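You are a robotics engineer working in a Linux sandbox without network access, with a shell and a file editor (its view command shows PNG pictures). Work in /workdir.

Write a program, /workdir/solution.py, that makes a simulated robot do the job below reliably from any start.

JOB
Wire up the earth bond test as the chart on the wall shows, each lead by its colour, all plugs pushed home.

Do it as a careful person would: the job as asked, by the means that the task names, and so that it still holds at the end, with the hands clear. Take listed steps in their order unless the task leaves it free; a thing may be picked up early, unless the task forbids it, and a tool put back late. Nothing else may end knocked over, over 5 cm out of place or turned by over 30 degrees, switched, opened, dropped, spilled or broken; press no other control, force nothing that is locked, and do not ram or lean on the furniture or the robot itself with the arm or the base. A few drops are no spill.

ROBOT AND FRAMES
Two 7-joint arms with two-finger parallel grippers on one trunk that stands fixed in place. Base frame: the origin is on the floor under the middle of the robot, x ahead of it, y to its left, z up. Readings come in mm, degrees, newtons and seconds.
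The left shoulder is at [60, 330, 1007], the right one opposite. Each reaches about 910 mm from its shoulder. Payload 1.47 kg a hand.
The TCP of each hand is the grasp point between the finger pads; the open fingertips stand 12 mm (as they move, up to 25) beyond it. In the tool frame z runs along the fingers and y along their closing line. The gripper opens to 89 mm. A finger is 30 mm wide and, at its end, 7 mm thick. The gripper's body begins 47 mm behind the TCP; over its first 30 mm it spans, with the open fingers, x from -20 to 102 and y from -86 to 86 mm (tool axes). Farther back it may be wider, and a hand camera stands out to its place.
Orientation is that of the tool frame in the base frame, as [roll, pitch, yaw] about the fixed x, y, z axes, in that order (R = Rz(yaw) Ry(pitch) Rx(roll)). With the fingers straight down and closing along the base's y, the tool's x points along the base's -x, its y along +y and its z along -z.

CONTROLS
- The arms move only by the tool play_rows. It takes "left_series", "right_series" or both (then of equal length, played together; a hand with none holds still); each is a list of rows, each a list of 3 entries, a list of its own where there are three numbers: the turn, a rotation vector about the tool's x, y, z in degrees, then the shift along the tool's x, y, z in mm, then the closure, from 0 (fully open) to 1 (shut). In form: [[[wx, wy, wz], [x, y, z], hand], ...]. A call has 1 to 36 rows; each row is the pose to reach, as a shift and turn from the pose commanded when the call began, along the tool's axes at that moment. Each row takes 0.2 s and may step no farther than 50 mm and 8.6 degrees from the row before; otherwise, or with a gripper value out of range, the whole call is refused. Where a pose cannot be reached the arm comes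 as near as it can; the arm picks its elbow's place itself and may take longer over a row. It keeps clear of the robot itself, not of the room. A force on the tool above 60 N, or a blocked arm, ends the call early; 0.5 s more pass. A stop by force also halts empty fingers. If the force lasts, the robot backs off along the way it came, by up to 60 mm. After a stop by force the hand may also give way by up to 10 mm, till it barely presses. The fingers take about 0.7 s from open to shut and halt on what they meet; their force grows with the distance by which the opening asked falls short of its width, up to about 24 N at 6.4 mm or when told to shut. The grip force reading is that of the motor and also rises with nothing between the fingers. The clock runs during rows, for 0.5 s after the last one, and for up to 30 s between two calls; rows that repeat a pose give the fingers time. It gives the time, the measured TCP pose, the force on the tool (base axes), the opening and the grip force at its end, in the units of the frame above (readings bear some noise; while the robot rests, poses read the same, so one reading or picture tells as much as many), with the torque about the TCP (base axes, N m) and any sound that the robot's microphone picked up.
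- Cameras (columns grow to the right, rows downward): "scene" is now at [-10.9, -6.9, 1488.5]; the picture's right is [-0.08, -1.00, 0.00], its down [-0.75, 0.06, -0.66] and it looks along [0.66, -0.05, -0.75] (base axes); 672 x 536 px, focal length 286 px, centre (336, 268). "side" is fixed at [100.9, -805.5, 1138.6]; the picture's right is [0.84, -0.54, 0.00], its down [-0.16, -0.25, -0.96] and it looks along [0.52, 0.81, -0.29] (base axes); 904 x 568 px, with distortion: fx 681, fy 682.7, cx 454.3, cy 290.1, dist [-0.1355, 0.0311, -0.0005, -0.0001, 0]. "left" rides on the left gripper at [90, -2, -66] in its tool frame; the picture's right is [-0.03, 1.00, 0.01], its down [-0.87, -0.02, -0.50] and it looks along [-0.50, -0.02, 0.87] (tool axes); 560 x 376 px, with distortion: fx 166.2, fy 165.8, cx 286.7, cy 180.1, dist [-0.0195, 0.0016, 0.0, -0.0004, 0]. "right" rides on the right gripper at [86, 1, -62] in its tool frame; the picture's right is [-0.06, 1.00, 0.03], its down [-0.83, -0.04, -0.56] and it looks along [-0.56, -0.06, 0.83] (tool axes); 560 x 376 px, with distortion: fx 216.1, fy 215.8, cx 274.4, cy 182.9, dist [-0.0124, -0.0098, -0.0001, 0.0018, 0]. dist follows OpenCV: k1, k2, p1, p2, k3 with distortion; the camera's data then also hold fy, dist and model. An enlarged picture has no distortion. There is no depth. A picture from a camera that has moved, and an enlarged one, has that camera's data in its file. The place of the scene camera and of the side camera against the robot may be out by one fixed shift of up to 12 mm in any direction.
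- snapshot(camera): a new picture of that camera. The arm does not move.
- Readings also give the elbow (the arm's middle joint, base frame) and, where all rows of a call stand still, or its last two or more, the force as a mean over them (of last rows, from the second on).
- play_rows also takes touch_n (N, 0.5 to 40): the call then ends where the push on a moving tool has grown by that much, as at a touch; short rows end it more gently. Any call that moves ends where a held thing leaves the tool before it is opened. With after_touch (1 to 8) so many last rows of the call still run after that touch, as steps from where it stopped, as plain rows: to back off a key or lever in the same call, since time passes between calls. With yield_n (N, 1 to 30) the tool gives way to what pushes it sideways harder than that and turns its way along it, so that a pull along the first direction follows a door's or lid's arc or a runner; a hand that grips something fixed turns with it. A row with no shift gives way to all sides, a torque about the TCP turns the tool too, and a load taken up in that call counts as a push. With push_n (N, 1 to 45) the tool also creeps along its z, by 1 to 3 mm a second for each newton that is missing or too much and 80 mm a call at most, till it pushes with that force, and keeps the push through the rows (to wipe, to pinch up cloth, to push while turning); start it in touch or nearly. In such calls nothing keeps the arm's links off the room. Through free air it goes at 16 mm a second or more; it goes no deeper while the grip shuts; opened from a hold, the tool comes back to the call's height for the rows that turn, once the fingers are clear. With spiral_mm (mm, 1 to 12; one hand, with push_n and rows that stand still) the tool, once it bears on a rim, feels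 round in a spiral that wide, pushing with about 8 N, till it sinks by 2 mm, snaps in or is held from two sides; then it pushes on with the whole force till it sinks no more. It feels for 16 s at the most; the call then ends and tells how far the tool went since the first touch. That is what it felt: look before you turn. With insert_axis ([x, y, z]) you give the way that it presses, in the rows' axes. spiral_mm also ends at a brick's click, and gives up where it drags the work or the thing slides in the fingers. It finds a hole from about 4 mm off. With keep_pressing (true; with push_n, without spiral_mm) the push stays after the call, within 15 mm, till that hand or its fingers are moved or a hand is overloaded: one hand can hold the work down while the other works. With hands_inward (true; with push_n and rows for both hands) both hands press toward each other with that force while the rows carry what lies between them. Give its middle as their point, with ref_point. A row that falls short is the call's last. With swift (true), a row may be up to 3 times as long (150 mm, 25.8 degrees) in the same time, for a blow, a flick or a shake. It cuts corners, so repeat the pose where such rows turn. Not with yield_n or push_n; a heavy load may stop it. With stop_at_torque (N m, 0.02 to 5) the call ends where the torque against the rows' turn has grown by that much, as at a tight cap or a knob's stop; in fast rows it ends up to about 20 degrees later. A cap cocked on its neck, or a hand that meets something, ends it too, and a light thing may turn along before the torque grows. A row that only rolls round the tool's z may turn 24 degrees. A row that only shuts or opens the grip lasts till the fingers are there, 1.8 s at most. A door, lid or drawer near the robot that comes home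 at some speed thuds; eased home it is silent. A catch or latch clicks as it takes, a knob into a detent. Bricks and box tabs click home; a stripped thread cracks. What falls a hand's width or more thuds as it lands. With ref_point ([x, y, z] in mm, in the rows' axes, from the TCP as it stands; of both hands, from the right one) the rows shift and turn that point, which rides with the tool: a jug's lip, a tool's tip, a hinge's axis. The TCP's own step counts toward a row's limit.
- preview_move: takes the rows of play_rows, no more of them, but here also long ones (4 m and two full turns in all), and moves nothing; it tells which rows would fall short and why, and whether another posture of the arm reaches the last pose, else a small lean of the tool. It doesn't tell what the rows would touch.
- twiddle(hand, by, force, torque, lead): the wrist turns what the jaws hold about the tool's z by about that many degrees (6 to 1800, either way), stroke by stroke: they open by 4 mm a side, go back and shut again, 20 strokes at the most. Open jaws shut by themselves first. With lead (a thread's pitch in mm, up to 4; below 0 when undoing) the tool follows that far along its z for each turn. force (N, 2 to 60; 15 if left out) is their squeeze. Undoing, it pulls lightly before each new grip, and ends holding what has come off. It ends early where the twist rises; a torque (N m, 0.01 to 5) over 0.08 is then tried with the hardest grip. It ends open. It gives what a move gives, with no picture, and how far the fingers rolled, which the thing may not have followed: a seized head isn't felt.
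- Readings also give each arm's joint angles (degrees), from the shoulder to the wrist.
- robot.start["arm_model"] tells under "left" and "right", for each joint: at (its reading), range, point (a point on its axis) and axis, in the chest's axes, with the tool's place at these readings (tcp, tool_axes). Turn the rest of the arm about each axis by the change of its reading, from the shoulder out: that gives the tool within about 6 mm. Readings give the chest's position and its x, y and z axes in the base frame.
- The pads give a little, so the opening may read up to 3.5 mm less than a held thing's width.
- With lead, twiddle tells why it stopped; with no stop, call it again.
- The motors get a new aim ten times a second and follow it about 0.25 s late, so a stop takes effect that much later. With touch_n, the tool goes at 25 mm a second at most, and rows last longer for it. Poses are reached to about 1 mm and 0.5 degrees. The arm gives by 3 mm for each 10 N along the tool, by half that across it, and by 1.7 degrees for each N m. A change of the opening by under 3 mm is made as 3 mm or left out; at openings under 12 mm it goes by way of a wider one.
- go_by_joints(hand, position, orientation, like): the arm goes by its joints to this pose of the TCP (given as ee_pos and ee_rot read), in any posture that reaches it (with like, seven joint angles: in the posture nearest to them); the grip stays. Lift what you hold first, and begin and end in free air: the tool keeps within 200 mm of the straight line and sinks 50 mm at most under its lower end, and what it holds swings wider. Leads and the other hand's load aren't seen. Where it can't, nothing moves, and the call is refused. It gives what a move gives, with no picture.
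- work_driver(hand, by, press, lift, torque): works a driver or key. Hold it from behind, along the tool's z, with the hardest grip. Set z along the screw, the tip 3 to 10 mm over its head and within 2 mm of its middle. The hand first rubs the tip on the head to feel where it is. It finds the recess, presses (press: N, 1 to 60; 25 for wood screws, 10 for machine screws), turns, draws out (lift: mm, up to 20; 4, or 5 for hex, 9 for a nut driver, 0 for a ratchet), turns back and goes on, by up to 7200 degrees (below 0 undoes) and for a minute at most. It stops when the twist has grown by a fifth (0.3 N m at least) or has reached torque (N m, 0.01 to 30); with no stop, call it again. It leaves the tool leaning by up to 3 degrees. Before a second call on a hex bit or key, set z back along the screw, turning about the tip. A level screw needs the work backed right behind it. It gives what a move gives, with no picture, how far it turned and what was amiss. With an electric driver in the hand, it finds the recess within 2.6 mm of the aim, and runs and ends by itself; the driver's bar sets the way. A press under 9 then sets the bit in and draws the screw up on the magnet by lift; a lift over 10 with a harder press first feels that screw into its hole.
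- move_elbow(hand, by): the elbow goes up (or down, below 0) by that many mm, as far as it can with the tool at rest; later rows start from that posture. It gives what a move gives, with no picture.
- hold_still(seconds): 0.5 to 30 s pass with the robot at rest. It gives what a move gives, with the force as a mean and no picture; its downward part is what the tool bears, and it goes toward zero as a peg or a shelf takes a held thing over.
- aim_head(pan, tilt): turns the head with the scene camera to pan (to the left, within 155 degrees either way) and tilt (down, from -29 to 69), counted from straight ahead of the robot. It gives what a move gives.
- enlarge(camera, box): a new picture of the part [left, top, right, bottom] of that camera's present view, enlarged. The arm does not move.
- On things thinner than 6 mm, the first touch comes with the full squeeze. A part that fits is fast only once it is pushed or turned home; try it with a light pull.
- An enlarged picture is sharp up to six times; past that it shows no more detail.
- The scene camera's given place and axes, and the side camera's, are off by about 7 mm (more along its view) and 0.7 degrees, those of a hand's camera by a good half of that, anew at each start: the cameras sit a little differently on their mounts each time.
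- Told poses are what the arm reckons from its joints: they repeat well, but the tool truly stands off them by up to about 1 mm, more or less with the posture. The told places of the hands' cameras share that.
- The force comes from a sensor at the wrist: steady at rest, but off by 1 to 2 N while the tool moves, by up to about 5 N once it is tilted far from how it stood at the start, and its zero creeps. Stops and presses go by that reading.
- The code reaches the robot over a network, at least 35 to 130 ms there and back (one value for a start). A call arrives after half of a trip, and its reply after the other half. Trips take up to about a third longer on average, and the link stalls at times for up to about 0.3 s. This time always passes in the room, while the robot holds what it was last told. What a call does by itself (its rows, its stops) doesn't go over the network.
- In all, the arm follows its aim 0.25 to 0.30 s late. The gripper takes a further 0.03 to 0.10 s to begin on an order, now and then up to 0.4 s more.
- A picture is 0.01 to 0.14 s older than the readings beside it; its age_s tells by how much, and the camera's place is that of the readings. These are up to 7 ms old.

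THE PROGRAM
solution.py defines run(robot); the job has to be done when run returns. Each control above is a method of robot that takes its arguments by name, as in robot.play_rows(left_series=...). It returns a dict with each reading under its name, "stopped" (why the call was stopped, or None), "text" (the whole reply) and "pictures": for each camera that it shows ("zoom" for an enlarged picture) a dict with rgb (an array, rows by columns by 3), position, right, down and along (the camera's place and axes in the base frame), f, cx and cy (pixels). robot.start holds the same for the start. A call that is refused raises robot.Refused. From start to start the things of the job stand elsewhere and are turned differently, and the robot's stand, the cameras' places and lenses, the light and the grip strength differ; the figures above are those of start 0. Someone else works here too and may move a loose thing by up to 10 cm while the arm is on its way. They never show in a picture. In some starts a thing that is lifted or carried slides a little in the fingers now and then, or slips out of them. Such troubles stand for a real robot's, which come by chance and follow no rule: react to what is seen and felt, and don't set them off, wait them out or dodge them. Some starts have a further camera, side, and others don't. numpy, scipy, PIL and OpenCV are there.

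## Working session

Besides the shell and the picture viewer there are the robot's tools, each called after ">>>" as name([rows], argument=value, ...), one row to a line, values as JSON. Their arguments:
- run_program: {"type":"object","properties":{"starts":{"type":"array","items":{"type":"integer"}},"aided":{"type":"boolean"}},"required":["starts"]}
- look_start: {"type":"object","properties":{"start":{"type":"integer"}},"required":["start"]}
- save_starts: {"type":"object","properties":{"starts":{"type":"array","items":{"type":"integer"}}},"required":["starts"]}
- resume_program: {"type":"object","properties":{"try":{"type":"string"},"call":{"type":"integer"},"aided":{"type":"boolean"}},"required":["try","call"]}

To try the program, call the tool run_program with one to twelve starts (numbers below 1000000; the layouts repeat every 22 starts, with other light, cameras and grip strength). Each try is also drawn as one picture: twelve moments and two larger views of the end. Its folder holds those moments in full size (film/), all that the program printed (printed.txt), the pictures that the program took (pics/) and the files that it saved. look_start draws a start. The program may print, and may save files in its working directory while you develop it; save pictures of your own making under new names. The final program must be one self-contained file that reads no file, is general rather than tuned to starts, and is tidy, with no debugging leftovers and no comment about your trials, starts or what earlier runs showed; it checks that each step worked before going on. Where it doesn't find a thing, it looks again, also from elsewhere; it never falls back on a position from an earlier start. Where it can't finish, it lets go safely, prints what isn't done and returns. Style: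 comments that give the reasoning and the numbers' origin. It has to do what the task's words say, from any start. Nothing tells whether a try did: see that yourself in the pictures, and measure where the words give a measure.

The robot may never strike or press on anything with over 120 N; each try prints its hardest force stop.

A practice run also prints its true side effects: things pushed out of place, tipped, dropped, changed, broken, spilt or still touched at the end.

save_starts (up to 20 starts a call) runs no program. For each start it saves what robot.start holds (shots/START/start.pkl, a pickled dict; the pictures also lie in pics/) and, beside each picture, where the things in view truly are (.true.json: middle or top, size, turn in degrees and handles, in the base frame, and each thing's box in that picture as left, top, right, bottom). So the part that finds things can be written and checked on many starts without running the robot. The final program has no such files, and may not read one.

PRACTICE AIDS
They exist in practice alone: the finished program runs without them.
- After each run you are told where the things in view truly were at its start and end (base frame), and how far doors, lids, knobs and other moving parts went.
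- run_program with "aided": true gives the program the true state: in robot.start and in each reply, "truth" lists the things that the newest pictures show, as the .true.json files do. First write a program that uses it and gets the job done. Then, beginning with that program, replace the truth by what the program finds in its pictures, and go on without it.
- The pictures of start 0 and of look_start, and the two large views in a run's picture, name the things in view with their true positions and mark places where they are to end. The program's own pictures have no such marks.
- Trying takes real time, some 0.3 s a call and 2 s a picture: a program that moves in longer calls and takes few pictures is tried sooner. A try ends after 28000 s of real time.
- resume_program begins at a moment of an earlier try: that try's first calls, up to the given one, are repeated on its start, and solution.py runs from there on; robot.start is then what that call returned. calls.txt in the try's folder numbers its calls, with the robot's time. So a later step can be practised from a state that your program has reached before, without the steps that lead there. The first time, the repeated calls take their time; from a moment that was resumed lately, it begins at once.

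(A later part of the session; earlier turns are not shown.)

```bash
cd /workdir && cat src/70_plan.py src/80_skills.py
```

```text
# ---------------------------------------------------------------- planning

# The fingers' middle is this far behind the plug's shoulder: they then stay 5 mm or more off the panel.
PLUGGING_HOLDS = (20, 24)
# A carried plug is this far above the sockets, so that the fingers pass over the plugged leads.
CARRY_HEIGHT = 30
STAND_OFF = PIN + 8


@dataclass(eq=False)
class Hold:
    frame: np.ndarray       # level, at a lying plug's axis height or above, x toward the pin
    back: float             # along the lead from the plug's shoulder
    clutter: float = 0.0    # 0 where the fingers have room, up to 3

    @property
    def on_body(self):
        return self.back < BODY

    @property
    def gap(self):
        return 20 if self.on_body else 16


@dataclass(eq=False)
class Plan:
    arm: Arm
    hold: Hold
    posture: np.ndarray     # at the first pose of the approach
    approach: list          # tool poses, the last one on the hold
    carry: list             # tool poses, the last one above the socket's front or the new spot
    plugging: bool


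def hanging_loop(sockets):
    """The course of a plugged lead seen from above, in the row's frame: half an ellipse behind its plugs."""
    ends = SOCKET_OFFSETS[sockets]
    half = np.ptp(ends) / 2
    depth = np.sqrt(max(2 * (CABLE_LENGTH / np.pi) ** 2 - half ** 2, 0))
    angles = np.linspace(0, np.pi, 40)
    return np.vstack([grid([0, -20], ends),
                      np.column_stack([-BODY - BOOT - depth * np.sin(angles), ends.mean() + half * np.cos(angles)])])


def lead_order(bench, plugs, wiring, row):
    """The order of colours that least often draws a lead from under another, or hangs one over loose plugs."""
    def conflict(first, later):
        loop = hanging_loop(wiring[first])
        distances = [norm(loop - within(row, plug.middle)[:2], axis=1).min() for plug in plugs[later]]
        return (sum(np.exp(-(distance / 35) ** 2) for distance in distances)
                + 0.6 * sum(bench.hidden_by(plug, later) for plug in plugs[first]))

    costs = {pair: conflict(*pair) for pair in itertools.permutations(plugs, 2)}
    return min(itertools.permutations(plugs),
               key=lambda order: sum(costs[pair] for pair in itertools.combinations(order, 2)))


def possible_holds(plug, course, sure, floor):
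    """Holds on the plug's body, and on its cable where 30 mm of it, a finger's width, were seen."""
    holds = []
    for back in (*PLUGGING_HOLDS, 12, 4):
        place = apply(plug.frame, [-back, 0, 0])
        place[2] = floor if plug.lying else max(place[2] - 4, floor)
        holds.append(Hold(level_pose(place, yaw_of(plug.frame)), back))
    for index in range(12, len(course) - 3, 2):
        piece = course[index - 3:index + 4]
        if sure[index - 3:index + 4].mean() > 0.8:
            place, chord = piece.mean(axis=0), piece[0] - piece[-1]
            place[2] = max(piece[:, 2].min() - 4, floor)
            holds.append(Hold(level_pose(place, np.degrees(np.arctan2(chord[1], chord[0]))), index * COURSE_STEP))
    return holds


def clutter(hold, points):
    """How much is in the fingers' way at a hold, or hangs over the pin and would be lifted by it."""
    x, y, z = within(hold.frame, points).T
    lanes = (np.abs(x) < FINGER_HALF + 1) & (np.abs(y) < hold.gap / 2 + FINGER_END) & (z > -10)
    over = (x > 0) & (x < hold.back + PIN - 3) & (np.abs(y) < 5) & (z > 6) & hold.on_body
    return 3 * (1 - np.exp(-(lanes.sum() + over.sum()) / 60))


class Planner:
    """Chooses an arm, a hold and a path that keep clear of the furniture and the seated plugs."""

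    def __init__(self, row, seated, failures):
        self.row, self.failures = row, failures
        self.boxes = np.array([*OBSTACLES, *(((-BODY - BOOT, y - 7, -99), (0, y + 7, 7))
                                             for y in SOCKET_OFFSETS[list(seated)])])

    def clear(self, path, gap, load=np.empty((0, 3))):
        points = np.vstack([hand_points(gap), load])
        return all(clearance(within(self.row, apply(tool, points)), self.boxes) > 4
                   for tool in interpolate(path[0], path, 20, 10))

    @staticmethod
    def first_posture(arm, path):
        """The posture from which the arm can follow the whole path, found from its end backward."""
        posture = None
        for tool in interpolate(path[-1], path[::-1], 200, 60):
            posture = arm.kinematics.posture(tool, None if posture is None else posture[6])
            if posture is None:
                break
        return posture

    def at(self, tool, x=None, z=None):
        """The pose moved back to at most x, and to the height z, in the row's frame."""
        local = inv(self.row) @ tool
        if x is not None:
            local[0, 3] = min(local[0, 3], x)
        if z is not None:
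            local[2, 3] = z
        return self.row @ local

    def connect(self, arm, hold, grasp, end, plugging):
        """A plan from a grasp to the tool's last pose, or None."""
        if not self.clear([grasp], hold.gap) or not (plugging or self.clear([end], hold.gap)):
            return None
        if self.first_posture(arm, [grasp, end]) is None:
            return None
        height = CARRY_HEIGHT + grasp[2, 3] - hold.frame[2, 3]
        lifted = self.at(grasp, z=height)
        arrival = self.at(shifted(end, -self.row[:3, 0] * STAND_OFF * plugging), z=height)
        pin = within(grasp, apply(hold.frame, [[(hold.back + PIN) * hold.on_body, 0, 0]]))
        # Straight if that is clear, else by way of a line farther from the panel.
        carry = next((path for path in ([self.at(lifted, x=x), self.at(arrival, x=x), arrival]
                                        for x in (-45, -80, -130)) if self.clear(path, hold.gap, pin)
                      and self.clear([lifted, path[0]], hold.gap)), None)
        if carry is None:
            return None
        for back in (0, 50, 100):
            approach = [self.at(shifted(grasp, [-back, 0, 0]), z=TRAVEL_HEIGHT), lifted, grasp]
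            posture = self.first_posture(arm, [*approach, lifted, *carry, end])
            if posture is not None and self.clear(approach, hold.gap):
                return Plan(arm, hold, posture, approach, [lifted, *carry], plugging)
        return None

    def plan(self, arms, plug, holds, socket, spots, reluctance):
        """The best way to plug in or, failing that, to move the plug to one of the spots first.

        reluctance is the cost of such a detour, on the scale of a hold's clutter.
        """
        options = []
        for hold, arm in itertools.product(holds, arms):
            place = hold.frame[:3, 3]
            cost = (hold.clutter + 1.2 * sum(norm(place - failure) < 12 for failure in self.failures)
                    + abs(hold.back - PLUGGING_HOLDS[0]) / 150 + max(hold.back - 80, 0) / 80
                    - arm.outward * (place[1] + arm.survey.socket(socket)[1, 3] + 2 * yaw_of(hold.frame)) / 5000)
            if plug.lying and hold.back in PLUGGING_HOLDS:
                # A lean lifts the pads' front corners off the plug, so the grip is then further forward.
                leans = (8, 15, 20) if hold.back == PLUGGING_HOLDS[0] else (8,)
                options += [(cost + (lean - 8) / 25 + (hold.back - PLUGGING_HOLDS[0]) / 15, arm, hold, lean, None)
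                            for lean in leans]
            options += [(cost + reluctance + abs(lean - 8) / 60 + spin / 600, arm, hold, lean, spin)
                        for lean in (8, 22, 35, -15) for spin in (0, 180)]
        for _, arm, hold, lean, spin in sorted(options, key=lambda option: option[0]):
            grasp = hold.frame @ level_pose([0, 0, 0], spin or 0) @ grip(lean)
            if not self.clear([grasp], hold.gap) or arm.kinematics.posture(grasp) is None:
                continue
            if spin is None:
                ends = [arm.survey.socket(socket) @ pose([-hold.back, 0, 0]) @ grip(lean)]
            else:
                level = level_pose([*plug.frame[:2, 3], hold.frame[2, 3]], yaw_of(plug.frame))
                ends = [end for end in (spot @ inv(level) @ grasp for spot in spots)
                        if within(self.row, end[:3, 3])[0] > BENCH_FRONT + 10]
                if hold.back > 90:      # the plug isn't lifted; it only follows once the cable is taut
                    ends = [end for end in ends if norm(end[:2, 3] - plug.frame[:2, 3]) > hold.back + 25]
            for end in ends[:12]:
                plan = self.connect(arm, hold, grasp, end, spin is None)
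                if plan:
                    return plan
        raise Trouble(f"no way was found to take the {plug.colour} plug")

    def behind(self, arms, socket):
        """A plan to take the plug in a socket by its boot, with the fingers just clear of its body."""
        for lean, arm in itertools.product((8, 20), sorted(arms, key=lambda arm: -arm.outward * SOCKET_OFFSETS[socket])):
            hold = Hold(arm.survey.socket(socket) @ pose([-BODY - FINGER_HALF - 4, 0, -3]), 0)
            grasp = hold.frame @ grip(lean)
            plan = self.connect(arm, hold, grasp, shifted(grasp, 15 * self.row[:3, 0]), True)
            if plan:
                return plan
        raise Trouble(f"socket {SOCKET_NAMES[socket]} is out of reach")

    def viewpoint(self, arm, plug):
        """A pose whose camera looks down on the plug, from beside the head's line of sight."""
        x, y, _ = within(self.row, plug.course[6])
        for ahead, aside, lean in ((40, 40, -5), (20, 60, 0), (0, 80, 8), (-30, 90, 15), (-70, 90, 25)):
            for side in (np.sign(plug.middle[1]), -np.sign(plug.middle[1])):
                tool = self.row @ hand_pose([x + ahead, y + side * aside, TRAVEL_HEIGHT], 0, lean)
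                if self.clear([tool], 20) and arm.kinematics.posture(tool) is not None:
                    return tool
        raise Trouble(f"the {plug.colour} plug is out of reach")


def free_spots(bench, row, plug, anchor):
    """Frames where the plug could be laid with room for the fingers, the best first.

    anchor is the lead's other end, if it is known; the cable has to stay slack.
    """
    own = bench.outline([point + grid([-12, 12], [-12, 12], [0]) for point in plug.course[:22]])
    taken = (bench.others(plug.colour) > 0.5) | ((bench.masks[plug.colour] > 0.5) & ~own)
    room = ndimage.distance_transform_edt(~taken) * bench.step
    # Plugged leads hang about 35 mm up, so both that height and the bench have to be free.
    probes = grid([-35, -20, -5, 8], [0], [0, 18, 35])
    spots = [row @ level_pose([x, y, PLUG_WIDTH / 2 - SOCKET_HEIGHT], yaw)
             for x, y, yaw in grid(range(-225, -60, 10), range(-430, 431, 10), [-30, 0, 30])]
    points = np.array([apply(spot, probes) for spot in spots])
    distance = norm(points[:, 3] - plug.middle, axis=1)
    costs = (np.maximum(32 - bench.read(room, points).min(axis=1), 0) / 8 + np.abs(distance - 50) / 120
             + np.maximum(-190 - within(row, points[:, 3])[:, 0], 0) / 80
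             + np.abs([wrap(yaw_of(spot) - yaw_of(row)) for spot in spots]) / 100)
    if anchor is not None:
        costs += np.maximum(np.abs(norm(points[:, 0] - anchor, axis=1) - 150) - 80, 0) / 20
    chosen = []
    for index in np.argsort(costs)[:600]:
        if all(norm(points[index, 3] - points[other, 3]) > 25 for other in chosen):
            chosen.append(index)
    return [spots[index] for index in chosen]


# ---------------------------------------------------------------- handling a plug

LIGHT_TOUCH, SNAG = 3, 8        # N: above the sensor's wander while moving; a third of what unplugs a lead
FIRMEST_PUSH = 44               # N: the stiffest push fits take about 42


def lower(arm, goal):
    """Go down until the fingertips touch, at most 3 mm past the goal. Gives the height above the goal."""
    if arm.move(shifted(goal, 7 * UP), touch=SNAG):
        arm.move(shifted(goal, -3 * UP), speed=8, touch=LIGHT_TOUCH)
    return arm.tool[2, 3] - goal[2, 3]


def holding(arm, hold):
    if hold.on_body:
        return abs(arm.gap - PLUG_WIDTH) < 2
    return 0.5 < arm.gap < 2 * CABLE_WIDTH


def pick(plan):
    """Take hold as planned. Gives how much higher than planned the fingers are on the plug."""
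    arm, (high, above, grasp) = plan.arm, plan.approach
    arm.travel(high, plan.posture)
    arm.move(above, gap=plan.hold.gap, rest=1)
    if norm(arm.tool[:3, 3] - above[:3, 3]) > 3:
        raise Trouble("the hand didn't get above the plug")
    height = lower(arm, grasp)
    if height > CABLE_WIDTH + 2:
        raise Trouble("something is under the fingers")
    arm.move(shifted(arm.aim, 0.7 * UP))        # so that the fingers don't scrape as they shut
    arm.move(gap=0, rest=1)
    if not holding(arm, plan.hold):
        raise Trouble(f"the fingers shut to {arm.gap} mm")
    # Within the arm's and the survey's error, what was touched is the bench that the plug lay on.
    return 0.7 + (height if height > 2 else 0)


def carry(plan):
    for goal in plan.carry:
        if norm(goal - plan.arm.aim) > 0.01:
            free = plan.arm.move(goal, touch=SNAG)
            if not holding(plan.arm, plan.hold):
                raise Trouble("the lead slipped out of the fingers")
            if not free:
                raise Trouble("the lead is caught")


class Insertion:
    """Puts a held plug into a socket. Depths are the plug's shoulder's: 0 is home, -PIN the first touch."""

    # Where to feel for the hole (mm, to the left and up). The fingers centre the plug from side to
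    # side, but it can sit askew between them, so the search is mostly up and down.
    PROBES = ((0, 0), (0, 2.5), (0, -2.5), (0, 5), (0, -5), (2.5, 0), (-2.5, 0))

    def __init__(self, arm, socket, held):
        self.arm, self.socket, self.held = arm, socket, held
        self.offset = (0, 0)
        self.rest_force = arm.force

    def at(self, depth):
        return self.socket @ pose([depth, *self.offset]) @ self.held

    def depth(self, tool):
        return within(self.socket, (tool @ inv(self.held))[:3, 3])[0]

    def push(self):
        return (self.rest_force - self.arm.force) @ self.socket[:3, 0]

    def find_hole(self):
        arm = self.arm
        if not arm.move(self.at(-STAND_OFF), touch=SNAG):
            raise Trouble("something is in front of the socket")
        arm.settle(self.at(-STAND_OFF + 2))
        self.rest_force = arm.force
        for self.offset in self.PROBES:
            arm.move(self.at(-PIN - 5), speed=30)
            # The pin slides in with about 6 N for all but its last 4 mm; on the rim it stops at once.
            arm.move(self.at(-5), speed=8, touch=9)
            if self.depth(arm.tool) > -PIN + 3:
                return
            arm.move(self.at(-PIN - 5), speed=30, rest=1)
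            arm.aim = arm.tool
        raise Trouble("the pin didn't find the hole")

    def press_home(self, limit):
        """Push on in steps of about 6 N until the plug snaps in, or the hand has got to the limit."""
        arm = self.arm
        while "snap" not in arm.heard:
            if (self.push() > FIRMEST_PUSH - 3 or self.depth(arm.tool) > limit or self.depth(arm.aim) > limit + 25
                    or not arm.move(self.at(self.depth(arm.aim) + 2.5), speed=8)):
                return False
        arm.move(self.at(self.depth(arm.aim) + 4.5), speed=8)       # the stop lies 1.5 mm past the snap
        return True

    def relax(self):
        """Take the push off the arm's spring, or the hand would jump at the panel as it lets go."""
        self.arm.move(self.at(self.depth(self.arm.tool) - 0.5), speed=20, rest=1)

    def resists_pull(self):
        """Whether the socket holds the plug against a light pull."""
        depth = self.depth(self.arm.tool)
        self.arm.move(self.at(depth - 2.5), speed=8, rest=2)
        resists = self.push() < -LIGHT_TOUCH
        self.arm.move(self.at(depth), speed=8)
        return resists


def plug_in(plan, socket, raised_by):
    """Push the held plug into the socket. False if it sticks there but isn't home."""
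    held = pose([-plan.hold.back, 0, raised_by]) @ inv(plan.hold.frame) @ plan.approach[-1]
    insertion = Insertion(plan.arm, socket, held)
    insertion.find_hole()
    # If the plug slides in the fingers, they meet the panel at this depth.
    home = insertion.press_home(plan.hold.back - FINGER_HALF)
    insertion.relax()
    if not home and not insertion.resists_pull():
        raise Trouble("the plug didn't go in")
    return home


def push_from_behind(plan, socket):
    """Finish a plug that sticks in its socket. Shut on its tapered boot, the fingers can't slide along it."""
    arm, (high, above, grasp) = plan.arm, plan.approach
    arm.travel(high, plan.posture)
    arm.move(above, gap=plan.hold.gap, rest=1)
    if not arm.move(grasp, touch=SNAG):
        raise Trouble("something is under the fingers")
    insertion = Insertion(arm, socket, inv(socket) @ grasp)
    arm.move(gap=0, rest=1)
    if arm.gap < CABLE_WIDTH:
        raise Trouble("no plug was felt in the socket")
    home = insertion.press_home(15) or insertion.push() > FIRMEST_PUSH - 3
    insertion.relax()
    if not home:
        raise Trouble("the plug couldn't be pushed home")
```

```bash
cd /workdir && cat src/90_job.py dev/tail_dbg.py dev/brief.py dev/maps.py dev/build.sh
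```

```text
# ---------------------------------------------------------------- the job

class Job:
    def __init__(self, robot):
        self.robot = robot
        self.head = Head(robot)
        self.arms = [Arm(robot, "left"), Arm(robot, "right")]
        self.row, self.wiring = None, {}
        self.seated = {}                # socket: colour
        self.failures = []              # places where a try went wrong
        self.detours = dict.fromkeys(COLOURS, 0)

    def prepare(self):
        """Read the chart, measure the sockets and calibrate the three cameras on them."""
        for arm in self.arms:
            arm.park()
        rough = locate_row(self.head)
        self.wiring = look_at_chart(self.head, rough)
        for arm in self.arms:
            survey_by_hand(arm, rough)
            arm.park()
        rows = [arm.survey.row for arm in self.arms]
        self.row = level_pose(np.mean(rows, axis=0)[:3, 3], np.mean([yaw_of(row) for row in rows]))
        calibrate_head(self.head, rough, self.row)

    def open_sockets(self, colour):
        return [socket for socket in self.wiring[colour] if socket not in self.seated]

    def seats(self):
        return [self.head.survey.socket(socket) for socket in self.seated]

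    def overview(self):
        for arm in self.arms:
            arm.park()
        views = [self.head.look(apply(self.row, grid([BENCH_FRONT, 120], [-60 * side, BENCH_SIDE * side], [-SOCKET_HEIGHT])))
                 for side in (1, -1)]
        return BenchMap(views, self.row, (BENCH_FRONT - 15, -BENCH_SIDE), (170, BENCH_SIDE), 1, self.seats())

    def failures_at(self, plug):
        return sum(norm(plug.course - failure, axis=1).min() < 12 for failure in self.failures)

    def choose(self, far, plugs):
        """The next plug, its socket and the place of its lead's other end."""
        options = []
        for rank, colour in enumerate(lead_order(far, plugs, self.wiring, self.row)):
            sockets = self.open_sockets(colour)
            for plug in plugs[colour]:
                other = next((other for other in plugs[colour] if other is not plug), None)
                cost = rank + 0.8 * self.failures_at(plug) ** 2
                if len(sockets) == 1:
                    # A lead that is begun is finished first: till then it lies across the others.
                    socket, = sockets
                    filled, = set(self.wiring[colour]) - {socket}
                    options.append((cost - rank - 2, plug, socket,
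                                    apply(self.head.survey.socket(filled), [-BODY - BOOT, 0, 0])))
                elif other is None:
                    socket = min(sockets, key=lambda i: norm(self.head.survey.socket(i)[:3, 3] - plug.middle))
                    options.append((cost + 0.5, plug, socket, None))
                else:
                    # The left end goes to the left socket, and that end goes first which needn't pass
                    # over the other one: else the loop gets twisted.
                    right = within(plug.frame, other.middle)[1] > within(other.frame, plug.middle)[1]
                    socket = sockets[int(right)]
                    room = (within(self.row, other.middle)[1] - SOCKET_OFFSETS[socket]) * (1 if right else -1)
                    cost += np.clip((150 - room) / 300, 0, 0.9)
                    options.append((cost, plug, socket, other.course[8]))
        if not options:
            raise Trouble("no loose plug was found")
        return min(options, key=lambda option: option[0])[1:]

    def inspect(self, arm, planner, plug, far, others):
        """Look at a plug from above. Gives it anew, and its holds with what is in their way."""
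        arm.travel(planner.viewpoint(arm, plug))
        arm.move(gap=20, rest=1)
        region = (plug.course[:26, None] + grid([-45, 45], [-45, 45], [0])).reshape(-1, 3)
        corners = within(self.row, region)[:, :2]
        near = BenchMap([arm.look(region)], self.row, corners.min(axis=0) - 20, corners.max(axis=0) + 20, 0.5,
                        self.seats(), apply(arm.tool, grid([FINGER_HALF], [-20, 20], [FINGER_TIP])))
        seen = confirm(plug, far, near)
        if seen is None:
            raise Trouble(f"the {plug.colour} plug isn't where the head saw it")
        course, sure = follow_height(seen, far, near)
        pins = [apply(other.frame, grid(range(PIN), [-1, 0, 1], [-1, 1])) for other in others]
        around = np.vstack([carve(seen, course, [far, near]), *pins])
        holds = possible_holds(seen, course, sure, far.frame[2, 3])
        for hold in holds:
            hold.clutter = clutter(hold, around)
        return seen, holds

    def step(self, far):
        """Plug in one plug, or lay one where it can be taken better."""
        plugs = {colour: sorted(far.plugs(colour), key=lambda plug: 0.1 * self.failures_at(plug) - plug.quality)
                 [:len(self.open_sockets(colour))] for colour in COLOURS if self.open_sockets(colour)}
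        plug, socket, anchor = self.choose(far, plugs)
        others = [other for group in plugs.values() for other in group if other is not plug]
        planner = Planner(self.row, self.seated, self.failures)
        spots = free_spots(far, self.row, plug, anchor)
        reluctance = 0.8 + 0.5 * self.detours[plug.colour]
        place = plug.course[0]
        try:
            holds = possible_holds(plug, plug.course, np.ones(len(plug.course)), far.frame[2, 3])
            arm = planner.plan(self.arms, plug, holds, socket, spots, reluctance).arm
            plug, holds = self.inspect(arm, planner, plug, far, others)
            plan = planner.plan([arm], plug, holds, socket, spots, reluctance)
            place = plan.hold.frame[:3, 3]
            self.execute(plan, plug.colour, socket)
        except (Trouble, self.robot.Refused):
            self.failures.append(place)
            raise

    def execute(self, plan, colour, socket):
        arm, in_socket = plan.arm, False
        try:
            raised_by = pick(plan)
            carry(plan)
            if plan.plugging:
                if plug_in(plan, arm.survey.socket(socket), raised_by):
                    self.seated[socket] = colour
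                in_socket = True
            self.detours[colour] = 0 if plan.plugging else self.detours[colour] + 1
        finally:
            if arm.closure == 1 and not in_socket:
                self.put_down(plan)
            self.withdraw(arm)

    def check_seats(self, far):
        """Compare the sockets with the record. Gives one whose plug is in but not known to be home."""
        for colour, sockets in self.wiring.items():
            for socket in sockets:
                seat = self.head.survey.socket(socket)
                sureness = sticks_in(far, colour, seat)
                if socket in self.seated and sureness < 0.5 and len(far.plugs(colour)) > len(self.open_sockets(colour)):
                    print(f"The {colour} plug has come out of socket {SOCKET_NAMES[socket]}.")
                    del self.seated[socket]
                tries = sum(norm(failure - seat[:3, 3]) < 1 for failure in self.failures)
                if socket not in self.seated and sureness > 1 and tries < 2:
                    return socket, colour
        return None

    def finish(self, socket, colour):
        self.failures.append(self.head.survey.socket(socket)[:3, 3])
        plan = Planner(self.row, self.seated, self.failures).behind(self.arms, socket)
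        try:
            push_from_behind(plan, plan.arm.survey.socket(socket))
            self.seated[socket] = colour
        finally:
            self.withdraw(plan.arm)

    def put_down(self, plan):
        """Lower what is held on to the bench where it is, though not right at the panel."""
        arm = plan.arm
        local = inv(self.row) @ arm.tool
        if abs(local[1, 3]) < INSTRUMENTS[1][1] and local[0, 3] > -85 and local[2, 3] > 10:
            local[0, 3] = -85
            arm.move(self.row @ local, touch=SNAG)
        local = inv(self.row) @ arm.tool
        local[2, 3] = plan.approach[-1][2, 3] - plan.hold.frame[2, 3] + PLUG_WIDTH / 2 - SOCKET_HEIGHT + 2
        arm.move(self.row @ local, touch=SNAG)

    def withdraw(self, arm):
        """Let go and rise straight out of the leads, then on and a little back to where joint moves are safe."""
        if arm.closure == 1:
            arm.move(gap=max(arm.gap + 6, 20))
        local = inv(self.row) @ arm.tool
        local[2, 3] = max(local[2, 3], 60)
        arm.move(self.row @ local, speed=60)
        local[:3, 3] += [-40, 0, TRAVEL_HEIGHT - local[2, 3]]
        arm.move(self.row @ local)

    def work(self):
        for _ in range(40):
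            far = self.overview()
            unfinished = self.check_seats(far)
            if not any(map(self.open_sockets, COLOURS)):
                return
            try:
                if unfinished:
                    self.finish(*unfinished)
                else:
                    self.step(far)
            except (Trouble, self.robot.Refused) as trouble:
                print(f"Trying again: {trouble}")


def run(robot):
    job = Job(robot)
    job.prepare()
    job.work()


# ================= debugging
import pickle,time,traceback
np.set_printoptions(precision=1,suppress=True,linewidth=220)
_LOG=[];_S={'t':0,'n':0,'truth':None,'job':None,'calls':0,'k':0}
def _log(*a):
    _LOG.append(f"[{_S['calls']} {_S['t']:.0f}s] "+' '.join(str(x) for x in a));open('log.txt','w').write('\n'.join(_LOG)+'\n')
class _R:
    def __init__(s,r): s._r=r;s.start=r.start;s.Refused=r.Refused
    def __getattr__(s,n):
        f=getattr(s._r,n)
        def g(**k):
            r=f(**k);_S['calls']+=1;_S['t']=r.get('time',_S['t'])
            if r.get('truth'): _S['truth']=r['truth']
            _S['last']=r
            if n in('play_rows','go_by_joints'):
                ex=[l[:150] for l in r['text'].split('\n') if not l.startswith(('left_','right_','chest','head pan','time')) and 'joints allow' not in l and 'as much as was asked' not in l and l!='heard: snap']
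                if ex: _log('   ',n,ex)
            return r
        return g
def _true(c=None):
    out=[]
    for t in _S['truth'] or []:
        if 'plug' in t['name'] and (c is None or t['name'].startswith(c)): out.append((t['name'].split()[0],np.array(t['centre']),t.get('yaw',0)+90,t.get('tilt',0)))
    return out
def _near(p,c=None):
    T=_true(c)
    return min(T,key=lambda x:norm(x[1]-p)) if T else None
def _wrap(o,n,before=None,after=None):
    f=getattr(o,n) if not isinstance(o,dict) else o[n]
    def g(*a,**k):
        if before: before(*a,**k)
        try: r=f(*a,**k)
        except Trouble as e:
            if n in('step','finish'): _log('TROUBLE',e)
            raise
        if after: after(r,*a,**k)
        return r
    if isinstance(o,dict): o[n]=g
    else: setattr(o,n,g)
def _dump(v): return dict(rgb=cv2.imencode('.png',v.rgb.astype(np.uint8))[1],f=v.focal,cx=v.centre[0]+.5,cy=v.centre[1]+.5,position=v.frame[:3,3],right=v.frame[:3,0],down=v.frame[:3,1],along=v.frame[:3,2])
def _map(r,self,views,*a):
    if a[3]==1: _S['n']+=1
    pickle.dump(([_dump(v) for v in views],a,dict(_S['job'].seated),_S['truth']),open(f"m{_S['n']:02d}{'f' if a[3]==1 else 'n' if a[3]==.5 else 's'}.pkl",'wb'))
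_wrap(BenchMap,'__init__',after=_map)
_wrap(Job,'__init__',after=lambda r,s,*a:_S.update(job=s))
def _loc(p): return within(_S['job'].row,p).round()
def _state(s):
    pickle.dump(dict(row=s.row,wiring=s.wiring,seated=s.seated,sv=[(c.survey.row,c.survey.correction,c.survey.deviations) for c in [s.head,*s.arms]]),open(f"state{_S['calls']}.pkl",'wb'))
def _ov(far,s,*a):
    _state(s)
    o=[f"{i}{'S' if i in s.seated else 'O'}:{v:.2f}" for c in s.wiring for i in s.wiring[c] for v in [sticks_in(far,c,s.head.survey.socket(i))] if (v<1.05 if i in s.seated else v>0.6)]
    if o: _log("  seats?",*o)
_wrap(Job,'overview',after=_ov)
_wrap(Job,'choose',after=lambda r,s,far,plugs:_log(f"#{_S['n']}",r[0].colour,_loc(r[0].middle),round(yaw_of(r[0].frame)),'->',r[1],'|',' '.join(f"{c[:3]}"+''.join(f" {p.quality:.2f}" for p in g) for c,g in plugs.items())))
def _insp(r,*a):
    p,holds=r;t=_near(p.middle,p.colour)
    _log('  seen lying',p.lying,'' if t is None else f"err {within(p.frame,t[1])+[13,0,0]} {wrap(t[2]-yaw_of(p.frame)):.0f} tilt {t[3]}",' '.join(f"{h.back:.0f}:{h.clutter:.1f}" for h in holds))
_wrap(Job,'inspect',after=_insp)
_wrap(Job,'execute',before=lambda s,p,*a:_log('  plan',p.arm.name,'PLUG' if p.plugging else f'MOVE to {_loc(p.carry[-1][:3,3])}','back',p.hold.back,'lean',round(np.degrees(np.arccos(-p.approach[-1][2,2]))),'yaw',round(yaw_of(p.approach[-1])%360-180),round(yaw_of(p.carry[-1])%360-180)))
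_wrap(globals(),'lower',after=lambda r,*a:_S.update(h=r))
def _inhand(arm):
    t=_near(apply(arm.tool,[0,0,20]))
    return f"gap {arm.gap}"+('' if t is None else f" inhand {within(arm.tool,t[1])} tilt {t[3]}")
_wrap(globals(),'pick',after=lambda r,p:_log(f"  picked h {_S['h']:.1f}",_inhand(p.arm)))
_wrap(globals(),'carry',after=lambda r,p:_log('  carried',_inhand(p.arm),p.arm.force))
_tr=[]
def _mv(r,arm,*a,**k):
    I=_S.get('ins')
    if I: _tr.append(f"{I.depth(arm.tool):.1f}/{I.push():.0f}"+('*' if 'snap' in arm.heard else ''))
_wrap(Arm,'move',after=_mv)
_wrap(Insertion,'__init__',after=lambda r,s,*a:(_S.update(ins=s),_tr.clear()))
def _end(s,arm):
    I=_S.get('ins')
    if I:
        t=_near(I.socket[:3,3]);_log('  ins',I.offset,' '.join(_tr[2:]),'' if t is None else f"true {within(I.socket,t[1])+[13,0,0]}")
    _S['ins']=None
_wrap(Job,'withdraw',before=_end)
_wrap(Job,'step');_wrap(Job,'finish',before=lambda s,*a:_log('FINISH',a))
_run=run
def run(robot):
    try: _run(_R(robot))
    except Exception: _log(traceback.format_exc());raise
    j=_S['job'];print('seated',len(j.seated),'maps',_S['n'])
    if _S['truth']: _log('END',' '.join(f"{within(S,t[1])[0]+13:.1f}" if norm(t[1]-S[:3,3])<30 else 'MISSING' for c in j.wiring for i in j.wiring[c] for S in [j.head.survey.socket(i)] for t in [_near(S[:3,3],c)]))
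# one short entry per step; details only where something is unusual
import sys,re,glob
for d in sorted(glob.glob(f'/workdir/runs/{sys.argv[1]}_start*'),key=lambda d:int(d.split('start')[1])):
    o=[];pk=None
    try: L=open(d+'/log.txt').read().split('\n')
    except FileNotFoundError: print(d,'no log');continue
    for l in L:
        l=l.split('] ',1)[-1].strip()
        if l.startswith('#'): o.append(' '+l.split()[0][1:]+l.split()[1][:3].replace('bla','K').replace('blu','B')[0].upper())
        elif l.startswith('seen lying False'): o.append('^')
        elif l.startswith('plan'):
            b=re.search(r'back (\S+) lean (\S+)',l)
            if 'MOVE' in l: o.append(f"m{b[1]}")
        elif l.startswith('picked'):
            h=float(l.split()[2])
            if abs(h)>1.2: o.append(f'(h{h})')
        elif l.startswith('ins'):
            f=[int(x) for x in re.findall(r'/(-?\d+)',l.split('*')[0])]
            if not l.startswith('ins (0, 0)') or '*' not in l or max(f,default=0)>26: o.append(l[4:l.index(')')+1].replace(' ','')+f"{max(f,default=0)}N"+('' if '*' in l else '!nosnap'))
        elif l.startswith(('seen','carried')) or not l: pass
        else: o.append(' <'+l[:int(sys.argv[2]) if len(sys.argv)>2 else 90]+'>')
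    print(d.split('start')[1]+':'+''.join(o))
# usage: maps.py cols WxH run:name[:y0:y1] ...   f -> rectified head map, n -> hand picture, d -> drawn head map
from lib import *
from sol import *
cols=int(sys.argv[1]);w,h=map(int,sys.argv[2].split('x'));ims=[]
for a in sys.argv[3:]:
    r,n,*y=a.split(':');m=load_map(f'/workdir/runs/{r.replace("_","_start")}/m{int(n[:-1]):02d}{n[-1].replace("d","f")}.pkl')
    if n[-1] in 'ns': im=m.views[0]['rgb'][::-1,::-1] if n[-1]=='n' else m.views[0]['rgb']
    else:
        im=m.rgb[::-1,::-1].astype(np.uint8) if n[-1]=='f' else draw_map(m,[p for c in COLOURS for p in m.plugs(c)])
        if y: c=int(np.clip(500-int(y[0]),260,740));im=im[100:,c-260:c+260]
    s=min(w/im.shape[1],h/im.shape[0]);im=cv2.resize(im,None,fx=s,fy=s,interpolation=cv2.INTER_AREA if s<1 else cv2.INTER_CUBIC)
    c=np.zeros((h,w,3),np.uint8);c[:im.shape[0],:im.shape[1]]=im[:h,:w];ims.append(c)
save('/workdir/view/a.png',mont(ims,cols,None,sys.argv[3:]))
#!/bin/bash
cd /workdir; cat src/*.py > dev/sol.py
if [ -n "$1" ]; then cat dev/sol.py $1 > solution.py; else cp dev/sol.py solution.py; fi
python3 -m py_compile solution.py
```

>>> run_program(starts=[1,2,4,5,6,7,8,9], aided=true)

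```text
start 1: the program ran to its end; ended at 870 s after 480 calls; force stops 0; side effects: none; picture: runs/011_start1/film.png
truly, at the start (base frame, mm): green lead middle [446.0, 297.0, 734.0]; green plug middle [487.0, 259.0, 738.0], turned -160.0 degrees; green plug middle [551.0, 226.0, 738.0], turned -99.0 degrees; red lead middle [518.0, 34.0, 735.0]; red plug middle [611.0, 66.0, 738.0], turned -83.0 degrees; red plug middle [628.0, 40.0, 738.0], turned -75.0 degrees; black lead middle [568.0, -37.0, 736.0]; black plug middle [632.0, -50.0, 738.0], turned -137.0 degrees; black plug middle [682.0, -117.0, 738.0], turned -128.0 degrees; yellow lead middle [513.0, -135.0, 735.0]; yellow plug middle [630.0, -136.0, 738.0], turned -65.0 degrees; yellow plug middle [579.0, -205.0, 738.0], turned -133.0 degrees; blue lead middle [657.0, -445.0, 734.0]; blue plug middle [704.0, -335.0, 738.0], turned -28.0 degrees; blue plug middle [747.0, -393.0, 738.0], turned -31.0 degrees
truly, at the end (base frame, mm): green lead middle [556.0, 136.0, 751.0]; green plug middle [649.0, 228.0, 775.0], turned -84.0 degrees; green plug middle [666.0, 64.0, 775.0], turned -84.0 degrees; red lead middle [567.0, 73.0, 749.0]; red plug middle [653.0, 189.0, 775.0], turned -84.0 degrees; red plug middle [675.0, -15.0, 775.0], turned -84.0 degrees; black lead middle [575.0, 31.0, 751.0]; black plug middle [657.0, 149.0, 775.0], turned -84.0 degrees; black plug middle [679.0, -55.0, 775.0], turned -84.0 degrees; yellow lead middle [587.0, -80.0, 750.0]; yellow plug middle [670.0, 24.0, 775.0], turned -84.0 degrees; yellow plug middle [692.0, -179.0, 775.0], turned -84.0 degrees; blue lead middle [586.0, -161.0, 750.0]; blue plug middle [683.0, -95.0, 775.0], turned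 -84.0 degrees; blue plug middle [696.0, -219.0, 774.0], turned -84.0 degrees; card cover middle [447.0, 695.0, 746.0], turned -100.0 degrees
seated 10 maps 19

start 2: the program ran to its end; ended at 598 s after 374 calls; force stops 0; side effects: none; picture: runs/011_start2/film.png
truly, at the start (base frame, mm): green lead middle [423.0, 368.0, 745.0]; green plug middle [549.0, 371.0, 748.0], turned -102.0 degrees; green plug middle [490.0, 275.0, 748.0], turned -131.0 degrees; red lead middle [378.0, 125.0, 746.0]; red plug middle [412.0, 212.0, 748.0], turned -17.0 degrees; red plug middle [450.0, 209.0, 748.0], turned -38.0 degrees; black lead middle [418.0, 102.0, 745.0]; black plug middle [485.0, 138.0, 748.0], turned -75.0 degrees; black plug middle [547.0, 124.0, 748.0], turned -77.0 degrees; yellow lead middle [413.0, -123.0, 745.0]; yellow plug middle [499.0, -49.0, 748.0], turned -52.0 degrees; yellow plug middle [515.0, -106.0, 748.0], turned -63.0 degrees; blue lead middle [508.0, -219.0, 745.0]; blue plug middle [586.0, -222.0, 748.0], turned -115.0 degrees; blue plug middle [629.0, -260.0, 748.0], turned -103.0 degrees
truly, at the end (base frame, mm): green lead middle [508.0, 242.0, 761.0]; green plug middle [603.0, 335.0, 785.0], turned -87.0 degrees; green plug middle [613.0, 170.0, 785.0], turned -87.0 degrees; red lead middle [515.0, 188.0, 761.0]; red plug middle [606.0, 295.0, 785.0], turned -86.0 degrees; red plug middle [617.0, 91.0, 785.0], turned -87.0 degrees; black lead middle [517.0, 148.0, 759.0]; black plug middle [608.0, 255.0, 785.0], turned -86.0 degrees; black plug middle [620.0, 51.0, 785.0], turned -87.0 degrees; yellow lead middle [524.0, 26.0, 760.0]; yellow plug middle [615.0, 130.0, 785.0], turned -86.0 degrees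; yellow plug middle [627.0, -74.0, 785.0], turned -87.0 degrees; blue lead middle [523.0, -56.0, 761.0]; blue plug middle [622.0, 11.0, 785.0], turned -87.0 degrees; blue plug middle [629.0, -114.0, 785.0], turned -87.0 degrees; round brush middle [409.0, -528.0, 792.0], turned -147.0 degrees
seated 10 maps 12

start 4: the program ran to its end; ended at 611 s after 376 calls; force stops 0; side effects: none; picture: runs/011_start4/film.png
truly, at the start (base frame, mm): green lead middle [357.0, 411.0, 741.0]; green plug middle [439.0, 481.0, 744.0], turned -64.0 degrees; green plug middle [463.0, 431.0, 744.0], turned -64.0 degrees; red lead middle [361.0, 340.0, 743.0]; red plug middle [476.0, 387.0, 745.0], turned -113.0 degrees; red plug middle [456.0, 290.0, 744.0], turned -91.0 degrees; black lead middle [430.0, 213.0, 741.0]; black plug middle [554.0, 245.0, 744.0], turned -84.0 degrees; black plug middle [512.0, 145.0, 744.0], turned -125.0 degrees; yellow lead middle [459.0, -61.0, 741.0]; yellow plug middle [577.0, -21.0, 744.0], turned -86.0 degrees; yellow plug middle [546.0, -82.0, 744.0], turned -78.0 degrees; blue lead middle [465.0, -253.0, 741.0]; blue plug middle [507.0, -138.0, 744.0], turned -26.0 degrees; blue plug middle [592.0, -248.0, 744.0], turned -79.0 degrees
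truly, at the end (base frame, mm): green lead middle [474.0, 276.0, 757.0]; green plug middle [571.0, 365.0, 781.0], turned -87.0 degrees; green plug middle [580.0, 201.0, 781.0], turned -87.0 degrees; red lead middle [482.0, 207.0, 758.0]; red plug middle [573.0, 325.0, 781.0], turned -87.0 degrees; red plug middle [584.0, 121.0, 781.0], turned -87.0 degrees; black lead middle [485.0, 172.0, 755.0]; black plug middle [575.0, 285.0, 781.0], turned -87.0 degrees; black plug middle [587.0, 81.0, 781.0], turned -87.0 degrees; yellow lead middle [491.0, 52.0, 756.0]; yellow plug middle [582.0, 161.0, 781.0], turned -87.0 degrees; yellow plug middle [593.0, -44.0, 781.0], turned -87.0 degrees; blue lead middle [490.0, -24.0, 756.0]; blue plug middle [588.0, 41.0, 781.0], turned -87.0 degrees; blue plug middle [595.0, -84.0, 781.0], turned -87.0 degrees; round brush middle [395.0, -588.0, 788.0], turned -67.0 degrees
seated 10 maps 14

start 5: the program ran to its end; ended at 700 s after 415 calls; force stops 0; side effects: none; picture: runs/011_start5/film.png
truly, at the start (base frame, mm): green lead middle [464.0, 326.0, 752.0]; green plug middle [563.0, 306.0, 756.0], turned -97.0 degrees; green plug middle [550.0, 280.0, 756.0], turned -103.0 degrees; red lead middle [485.0, 163.0, 752.0]; red plug middle [594.0, 147.0, 756.0], turned -134.0 degrees; red plug middle [566.0, 84.0, 756.0], turned -111.0 degrees; black lead middle [361.0, 3.0, 753.0]; black plug middle [475.0, 10.0, 756.0], turned -111.0 degrees; black plug middle [441.0, -12.0, 756.0], turned -74.0 degrees; yellow lead middle [353.0, -94.0, 753.0]; yellow plug middle [437.0, -158.0, 756.0], turned -128.0 degrees; yellow plug middle [402.0, -180.0, 756.0], turned -127.0 degrees; blue lead middle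 [343.0, -297.0, 752.0]; blue plug middle [481.0, -263.0, 756.0], turned -104.0 degrees; blue plug middle [410.0, -378.0, 756.0], turned -110.0 degrees
truly, at the end (base frame, mm): green lead middle [503.0, 156.0, 774.0]; green plug middle [610.0, 232.0, 793.0], turned -94.0 degrees; green plug middle [597.0, 68.0, 793.0], turned -95.0 degrees; red lead middle [502.0, 90.0, 767.0]; red plug middle [607.0, 192.0, 792.0], turned -94.0 degrees; red plug middle [591.0, -12.0, 792.0], turned -95.0 degrees; black lead middle [497.0, 48.0, 776.0]; black plug middle [588.0, -52.0, 792.0], turned 85.0 degrees; black plug middle [603.0, 153.0, 792.0], turned -94.0 degrees; yellow lead middle [489.0, -64.0, 769.0]; yellow plug middle [594.0, 28.0, 793.0], turned -94.0 degrees; yellow plug middle [578.0, -176.0, 792.0], turned -95.0 degrees; blue lead middle [477.0, -156.0, 769.0]; blue plug middle [585.0, -92.0, 793.0], turned -94.0 degrees; blue plug middle [575.0, -216.0, 792.0], turned -94.0 degrees; cleaner bottle middle [421.0, -571.0, 803.0], turned -59.0 degrees
Trying again: the lead is caught
Trying again: the lead is caught
seated 10 maps 15

start 6: the program ran to its end; ended at 639 s after 379 calls; force stops 0; side effects: none; picture: runs/011_start6/film.png
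truly, at the start (base frame, mm): green lead middle [400.0, 290.0, 742.0]; green plug middle [489.0, 366.0, 745.0], turned -72.0 degrees; green plug middle [524.0, 252.0, 745.0], turned -79.0 degrees; red lead middle [467.0, 47.0, 742.0]; red plug middle [566.0, 91.0, 745.0], turned -81.0 degrees; red plug middle [574.0, 35.0, 746.0], turned -80.0 degrees; black lead middle [506.0, -39.0, 743.0]; black plug middle [608.0, -3.0, 745.0], turned -86.0 degrees; black plug middle [612.0, -59.0, 745.0], turned -86.0 degrees; yellow lead middle [487.0, -274.0, 742.0]; yellow plug middle [594.0, -202.0, 745.0], turned -64.0 degrees; yellow plug middle [547.0, -267.0, 745.0], turned -46.0 degrees; blue lead middle [464.0, -420.0, 742.0]; blue plug middle [568.0, -363.0, 745.0], turned -74.0 degrees; blue plug middle [536.0, -417.0, 745.0], turned -50.0 degrees
truly, at the end (base frame, mm): green lead middle [558.0, 136.0, 759.0]; green plug middle [657.0, 218.0, 782.0], turned -87.0 degrees; green plug middle [664.0, 53.0, 782.0], turned -88.0 degrees; red lead middle [566.0, 71.0, 757.0]; red plug middle [658.0, 178.0, 782.0], turned -87.0 degrees; red plug middle [666.0, -27.0, 782.0], turned -88.0 degrees; black lead middle [568.0, 34.0, 758.0]; black plug middle [660.0, 138.0, 782.0], turned -87.0 degrees; black plug middle [670.0, -67.0, 782.0], turned -88.0 degrees; yellow lead middle [579.0, -100.0, 758.0]; yellow plug middle [666.0, 13.0, 782.0], turned -87.0 degrees; yellow plug middle [675.0, -192.0, 782.0], turned -88.0 degrees; blue lead middle [581.0, -167.0, 759.0]; blue plug middle [671.0, -107.0, 782.0], turned -87.0 degrees; blue plug middle [677.0, -232.0, 782.0], turned -88.0 degrees; round brush middle [519.0, -721.0, 793.0], turned -32.0 degrees
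seated 10 maps 14

start 7: the program ran to its end; ended at 734 s after 426 calls; force stops 0; side effects: none; picture: runs/011_start7/film.png
truly, at the start (base frame, mm): green lead middle [395.0, 211.0, 748.0]; green plug middle [487.0, 291.0, 752.0], turned -51.0 degrees; green plug middle [501.0, 166.0, 752.0], turned -79.0 degrees; red lead middle [431.0, -19.0, 748.0]; red plug middle [524.0, 32.0, 752.0], turned -56.0 degrees; red plug middle [513.0, -41.0, 752.0], turned -122.0 degrees; black lead middle [377.0, -135.0, 750.0]; black plug middle [491.0, -103.0, 752.0], turned -97.0 degrees; black plug middle [463.0, -128.0, 752.0], turned -69.0 degrees; yellow lead middle [406.0, -227.0, 750.0]; yellow plug middle [512.0, -205.0, 752.0], turned -93.0 degrees; yellow plug middle [509.0, -261.0, 752.0], turned -93.0 degrees; blue lead middle [387.0, -410.0, 748.0]; blue plug middle [472.0, -382.0, 752.0], turned -102.0 degrees; blue plug middle [510.0, -455.0, 752.0], turned -96.0 degrees
truly, at the end (base frame, mm): green lead middle [521.0, 77.0, 763.0]; green plug middle [623.0, 142.0, 789.0], turned -94.0 degrees; green plug middle [611.0, -22.0, 789.0], turned -94.0 degrees; red lead middle [524.0, 9.0, 760.0]; red plug middle [620.0, 102.0, 789.0], turned -94.0 degrees; red plug middle [606.0, -102.0, 789.0], turned -94.0 degrees; black lead middle [549.0, -50.0, 770.0]; black plug middle [603.0, -142.0, 789.0], turned -94.0 degrees; black plug middle [617.0, 62.0, 789.0], turned -94.0 degrees; yellow lead middle [531.0, -139.0, 779.0]; yellow plug middle [609.0, -62.0, 789.0], turned 113.0 degrees; yellow plug middle [594.0, -267.0, 789.0], turned -94.0 degrees; blue lead middle [492.0, -242.0, 773.0]; blue plug middle [600.0, -182.0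, 789.0], turned -94.0 degrees; blue plug middle [592.0, -307.0, 789.0], turned -94.0 degrees; round brush middle [316.0, -733.0, 795.0], turned -71.0 degrees
Trying again: the lead is caught
seated 10 maps 16

start 8: the program ran to its end; ended at 555 s after 343 calls; force stops 0; side effects: none; picture: runs/011_start8/film.png
truly, at the start (base frame, mm): green lead middle [388.0, 228.0, 738.0]; green plug middle [446.0, 320.0, 740.0], turned -53.0 degrees; green plug middle [490.0, 259.0, 740.0], turned -35.0 degrees; red lead middle [461.0, 162.0, 738.0]; red plug middle [557.0, 205.0, 740.0], turned -96.0 degrees; red plug middle [558.0, 162.0, 740.0], turned -45.0 degrees; black lead middle [423.0, -16.0, 737.0]; black plug middle [497.0, 61.0, 740.0], turned -70.0 degrees; black plug middle [531.0, -7.0, 740.0], turned -53.0 degrees; yellow lead middle [457.0, -175.0, 737.0]; yellow plug middle [546.0, -113.0, 740.0], turned -60.0 degrees; yellow plug middle [553.0, -148.0, 740.0], turned -65.0 degrees; blue lead middle [502.0, -289.0, 737.0]; blue plug middle [605.0, -253.0, 740.0], turned -89.0 degrees; blue plug middle [612.0, -329.0, 740.0], turned -110.0 degrees
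truly, at the end (base frame, mm): green lead middle [521.0, 237.0, 754.0]; green plug middle [620.0, 329.0, 777.0], turned -89.0 degrees; green plug middle [624.0, 164.0, 777.0], turned -89.0 degrees; red lead middle [522.0, 181.0, 753.0]; red plug middle [621.0, 289.0, 777.0], turned -88.0 degrees; red plug middle [626.0, 84.0, 777.0], turned -89.0 degrees; black lead middle [532.0, 160.0, 756.0]; black plug middle [622.0, 249.0, 777.0], turned -88.0 degrees; black plug middle [627.0, 44.0, 777.0], turned -89.0 degrees; yellow lead middle [531.0, 10.0, 752.0]; yellow plug middle [625.0, 124.0, 777.0], turned -88.0 degrees; yellow plug middle [631.0, -81.0, 777.0], turned -89.0 degrees; blue lead middle [526.0, -63.0, 754.0]; blue plug middle [628.0, 4.0, 777.0], turned -88.0 degrees; blue plug middle [632.0, -121.0, 777.0], turned -88.0 degrees; round brush middle [428.0, -522.0, 785.0], turned -49.0 degrees
seated 10 maps 12

start 9: the program ran to its end; ended at 546 s after 315 calls; force stops 0; side effects: none; picture: runs/011_start9/film.png
truly, at the start (base frame, mm): green lead middle [452.0, 518.0, 734.0]; green plug middle [547.0, 536.0, 738.0], turned -139.0 degrees; green plug middle [545.0, 463.0, 738.0], turned -92.0 degrees; red lead middle [517.0, 247.0, 734.0]; red plug middle [575.0, 376.0, 738.0], turned -32.0 degrees; red plug middle [627.0, 242.0, 738.0], turned -53.0 degrees; black lead middle [496.0, 197.0, 736.0]; black plug middle [598.0, 109.0, 738.0], turned -132.0 degrees; black plug middle [510.0, 116.0, 738.0], turned -165.0 degrees; yellow lead middle [534.0, -36.0, 734.0]; yellow plug middle [645.0, -44.0, 738.0], turned -111.0 degrees; yellow plug middle [618.0, -107.0, 738.0], turned -103.0 degrees; blue lead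 middle [430.0, -264.0, 731.0]; blue plug middle [505.0, -160.0, 738.0], turned -55.0 degrees; blue plug middle [517.0, -243.0, 738.0], turned -47.0 degrees
truly, at the end (base frame, mm): green lead middle [571.0, 252.0, 751.0]; green plug middle [659.0, 357.0, 775.0], turned -85.0 degrees; green plug middle [674.0, 192.0, 775.0], turned -85.0 degrees; red lead middle [576.0, 206.0, 750.0]; red plug middle [663.0, 317.0, 775.0], turned -84.0 degrees; red plug middle [682.0, 113.0, 775.0], turned -85.0 degrees; black lead middle [580.0, 167.0, 749.0]; black plug middle [666.0, 277.0, 775.0], turned -84.0 degrees; black plug middle [686.0, 73.0, 775.0], turned -85.0 degrees; yellow lead middle [590.0, 46.0, 751.0]; yellow plug middle [678.0, 152.0, 775.0], turned -84.0 degrees; yellow plug middle [698.0, -52.0, 775.0], turned -84.0 degrees; blue lead middle [595.0, -42.0, 751.0]; blue plug middle [690.0, 33.0, 775.0], turned -84.0 degrees; blue plug middle [701.0, -92.0, 775.0], turned -84.0 degrees; round brush middle [499.0, -548.0, 787.0], turned -87.0 degrees
seated 10 maps 11
```

```bash
cd /workdir && python3 dev/brief.py 011 130
```

```text
1: 1R 2R(0,2.5)21N 3Km90 4K(0,2.5)21N 5Km70(h1.4) 6K(h1.4) 7Y 8Y(h1.3) 9Gm20 10G 11G(0,2.5)10N 12Bm20 13Bm20 14Bm20 15Bm20 16B 17Bm60(h1.3) 18B <END 0.4 -0.3 0.2 0.1 -0.1 -0.2 -0.7 -0.7 -0.6 -0.9>
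2: 1K 2K 3Y(0,2.5)20N 4Y 5R 6R(0,2.5)18N 7Gm60 8G(0,2.5)20N 9G 10B 11B <END -0.5 0.3 0.3 -0.1 0.0 0.7 0.1 0.7 0.5 0.5>
4: 1K 2Km60 3K 4Ym60 5Y 6Y 7R 8R 9B 10Bm60 11B 12G(0,0)29N 13G <END 0.2 0.4 0.1 0.0 -0.1 0.9 0.2 0.1 -0.3 -0.1>
5: 1R 2R 3Km60 4Km60 5K(0,2.5)23N 6Km130(h-2.5) <TROUBLE the lead is caught> 7Km160 <TROUBLE the lead is caught> 8K 9Y 10Y 11B 12B 13G(h1.7)(0,2.5)13N 14G <END 0.1 -0.4 0.1 -0.3 -0.9 -0.2 -0.4 -0.8 -0.2 -0.7>
6: 1R 2R(0,2.5)17N 3Km60(h3.1) 4Km100 5Km60 6K(0,0)37N 7K 8Y 9Y(0,2.5)5N 10G 11G 12B 13B <END 0.4 -0.1 -0.4 -1.7 -0.2 0.5 0.1 -0.2 -0.3 -0.1>
7: 1R(0,2.5)13N 2R 3Km60 4Km12 5K 6K^m110 7K(0,2.5)25N 8Y 9Ym60(h-2.7) <TROUBLE the lead is caught> 10Ym12 11Y 12G 13G 14B 15B <END 0.5 -0.2 0.2 0.3 -0.0 0.0 0.5 -0.4 -0.2 0.4>
8: 1K 2K 3Ym4 4Y 5Y 6R 7R 8G(0,2.5)19N 9G 10B 11B <END 0.6 0.0 0.5 -0.2 0.4 -0.3 -0.1 0.2 -0.4 0.1>
9: 1K 2K 3R 4R 5Y(h-1.4) 6Y 7B 8B 9G 10G <END 0.5 -0.3 0.7 0.0 -0.1 0.1 -0.2 0.1 0.3 -0.8>
```

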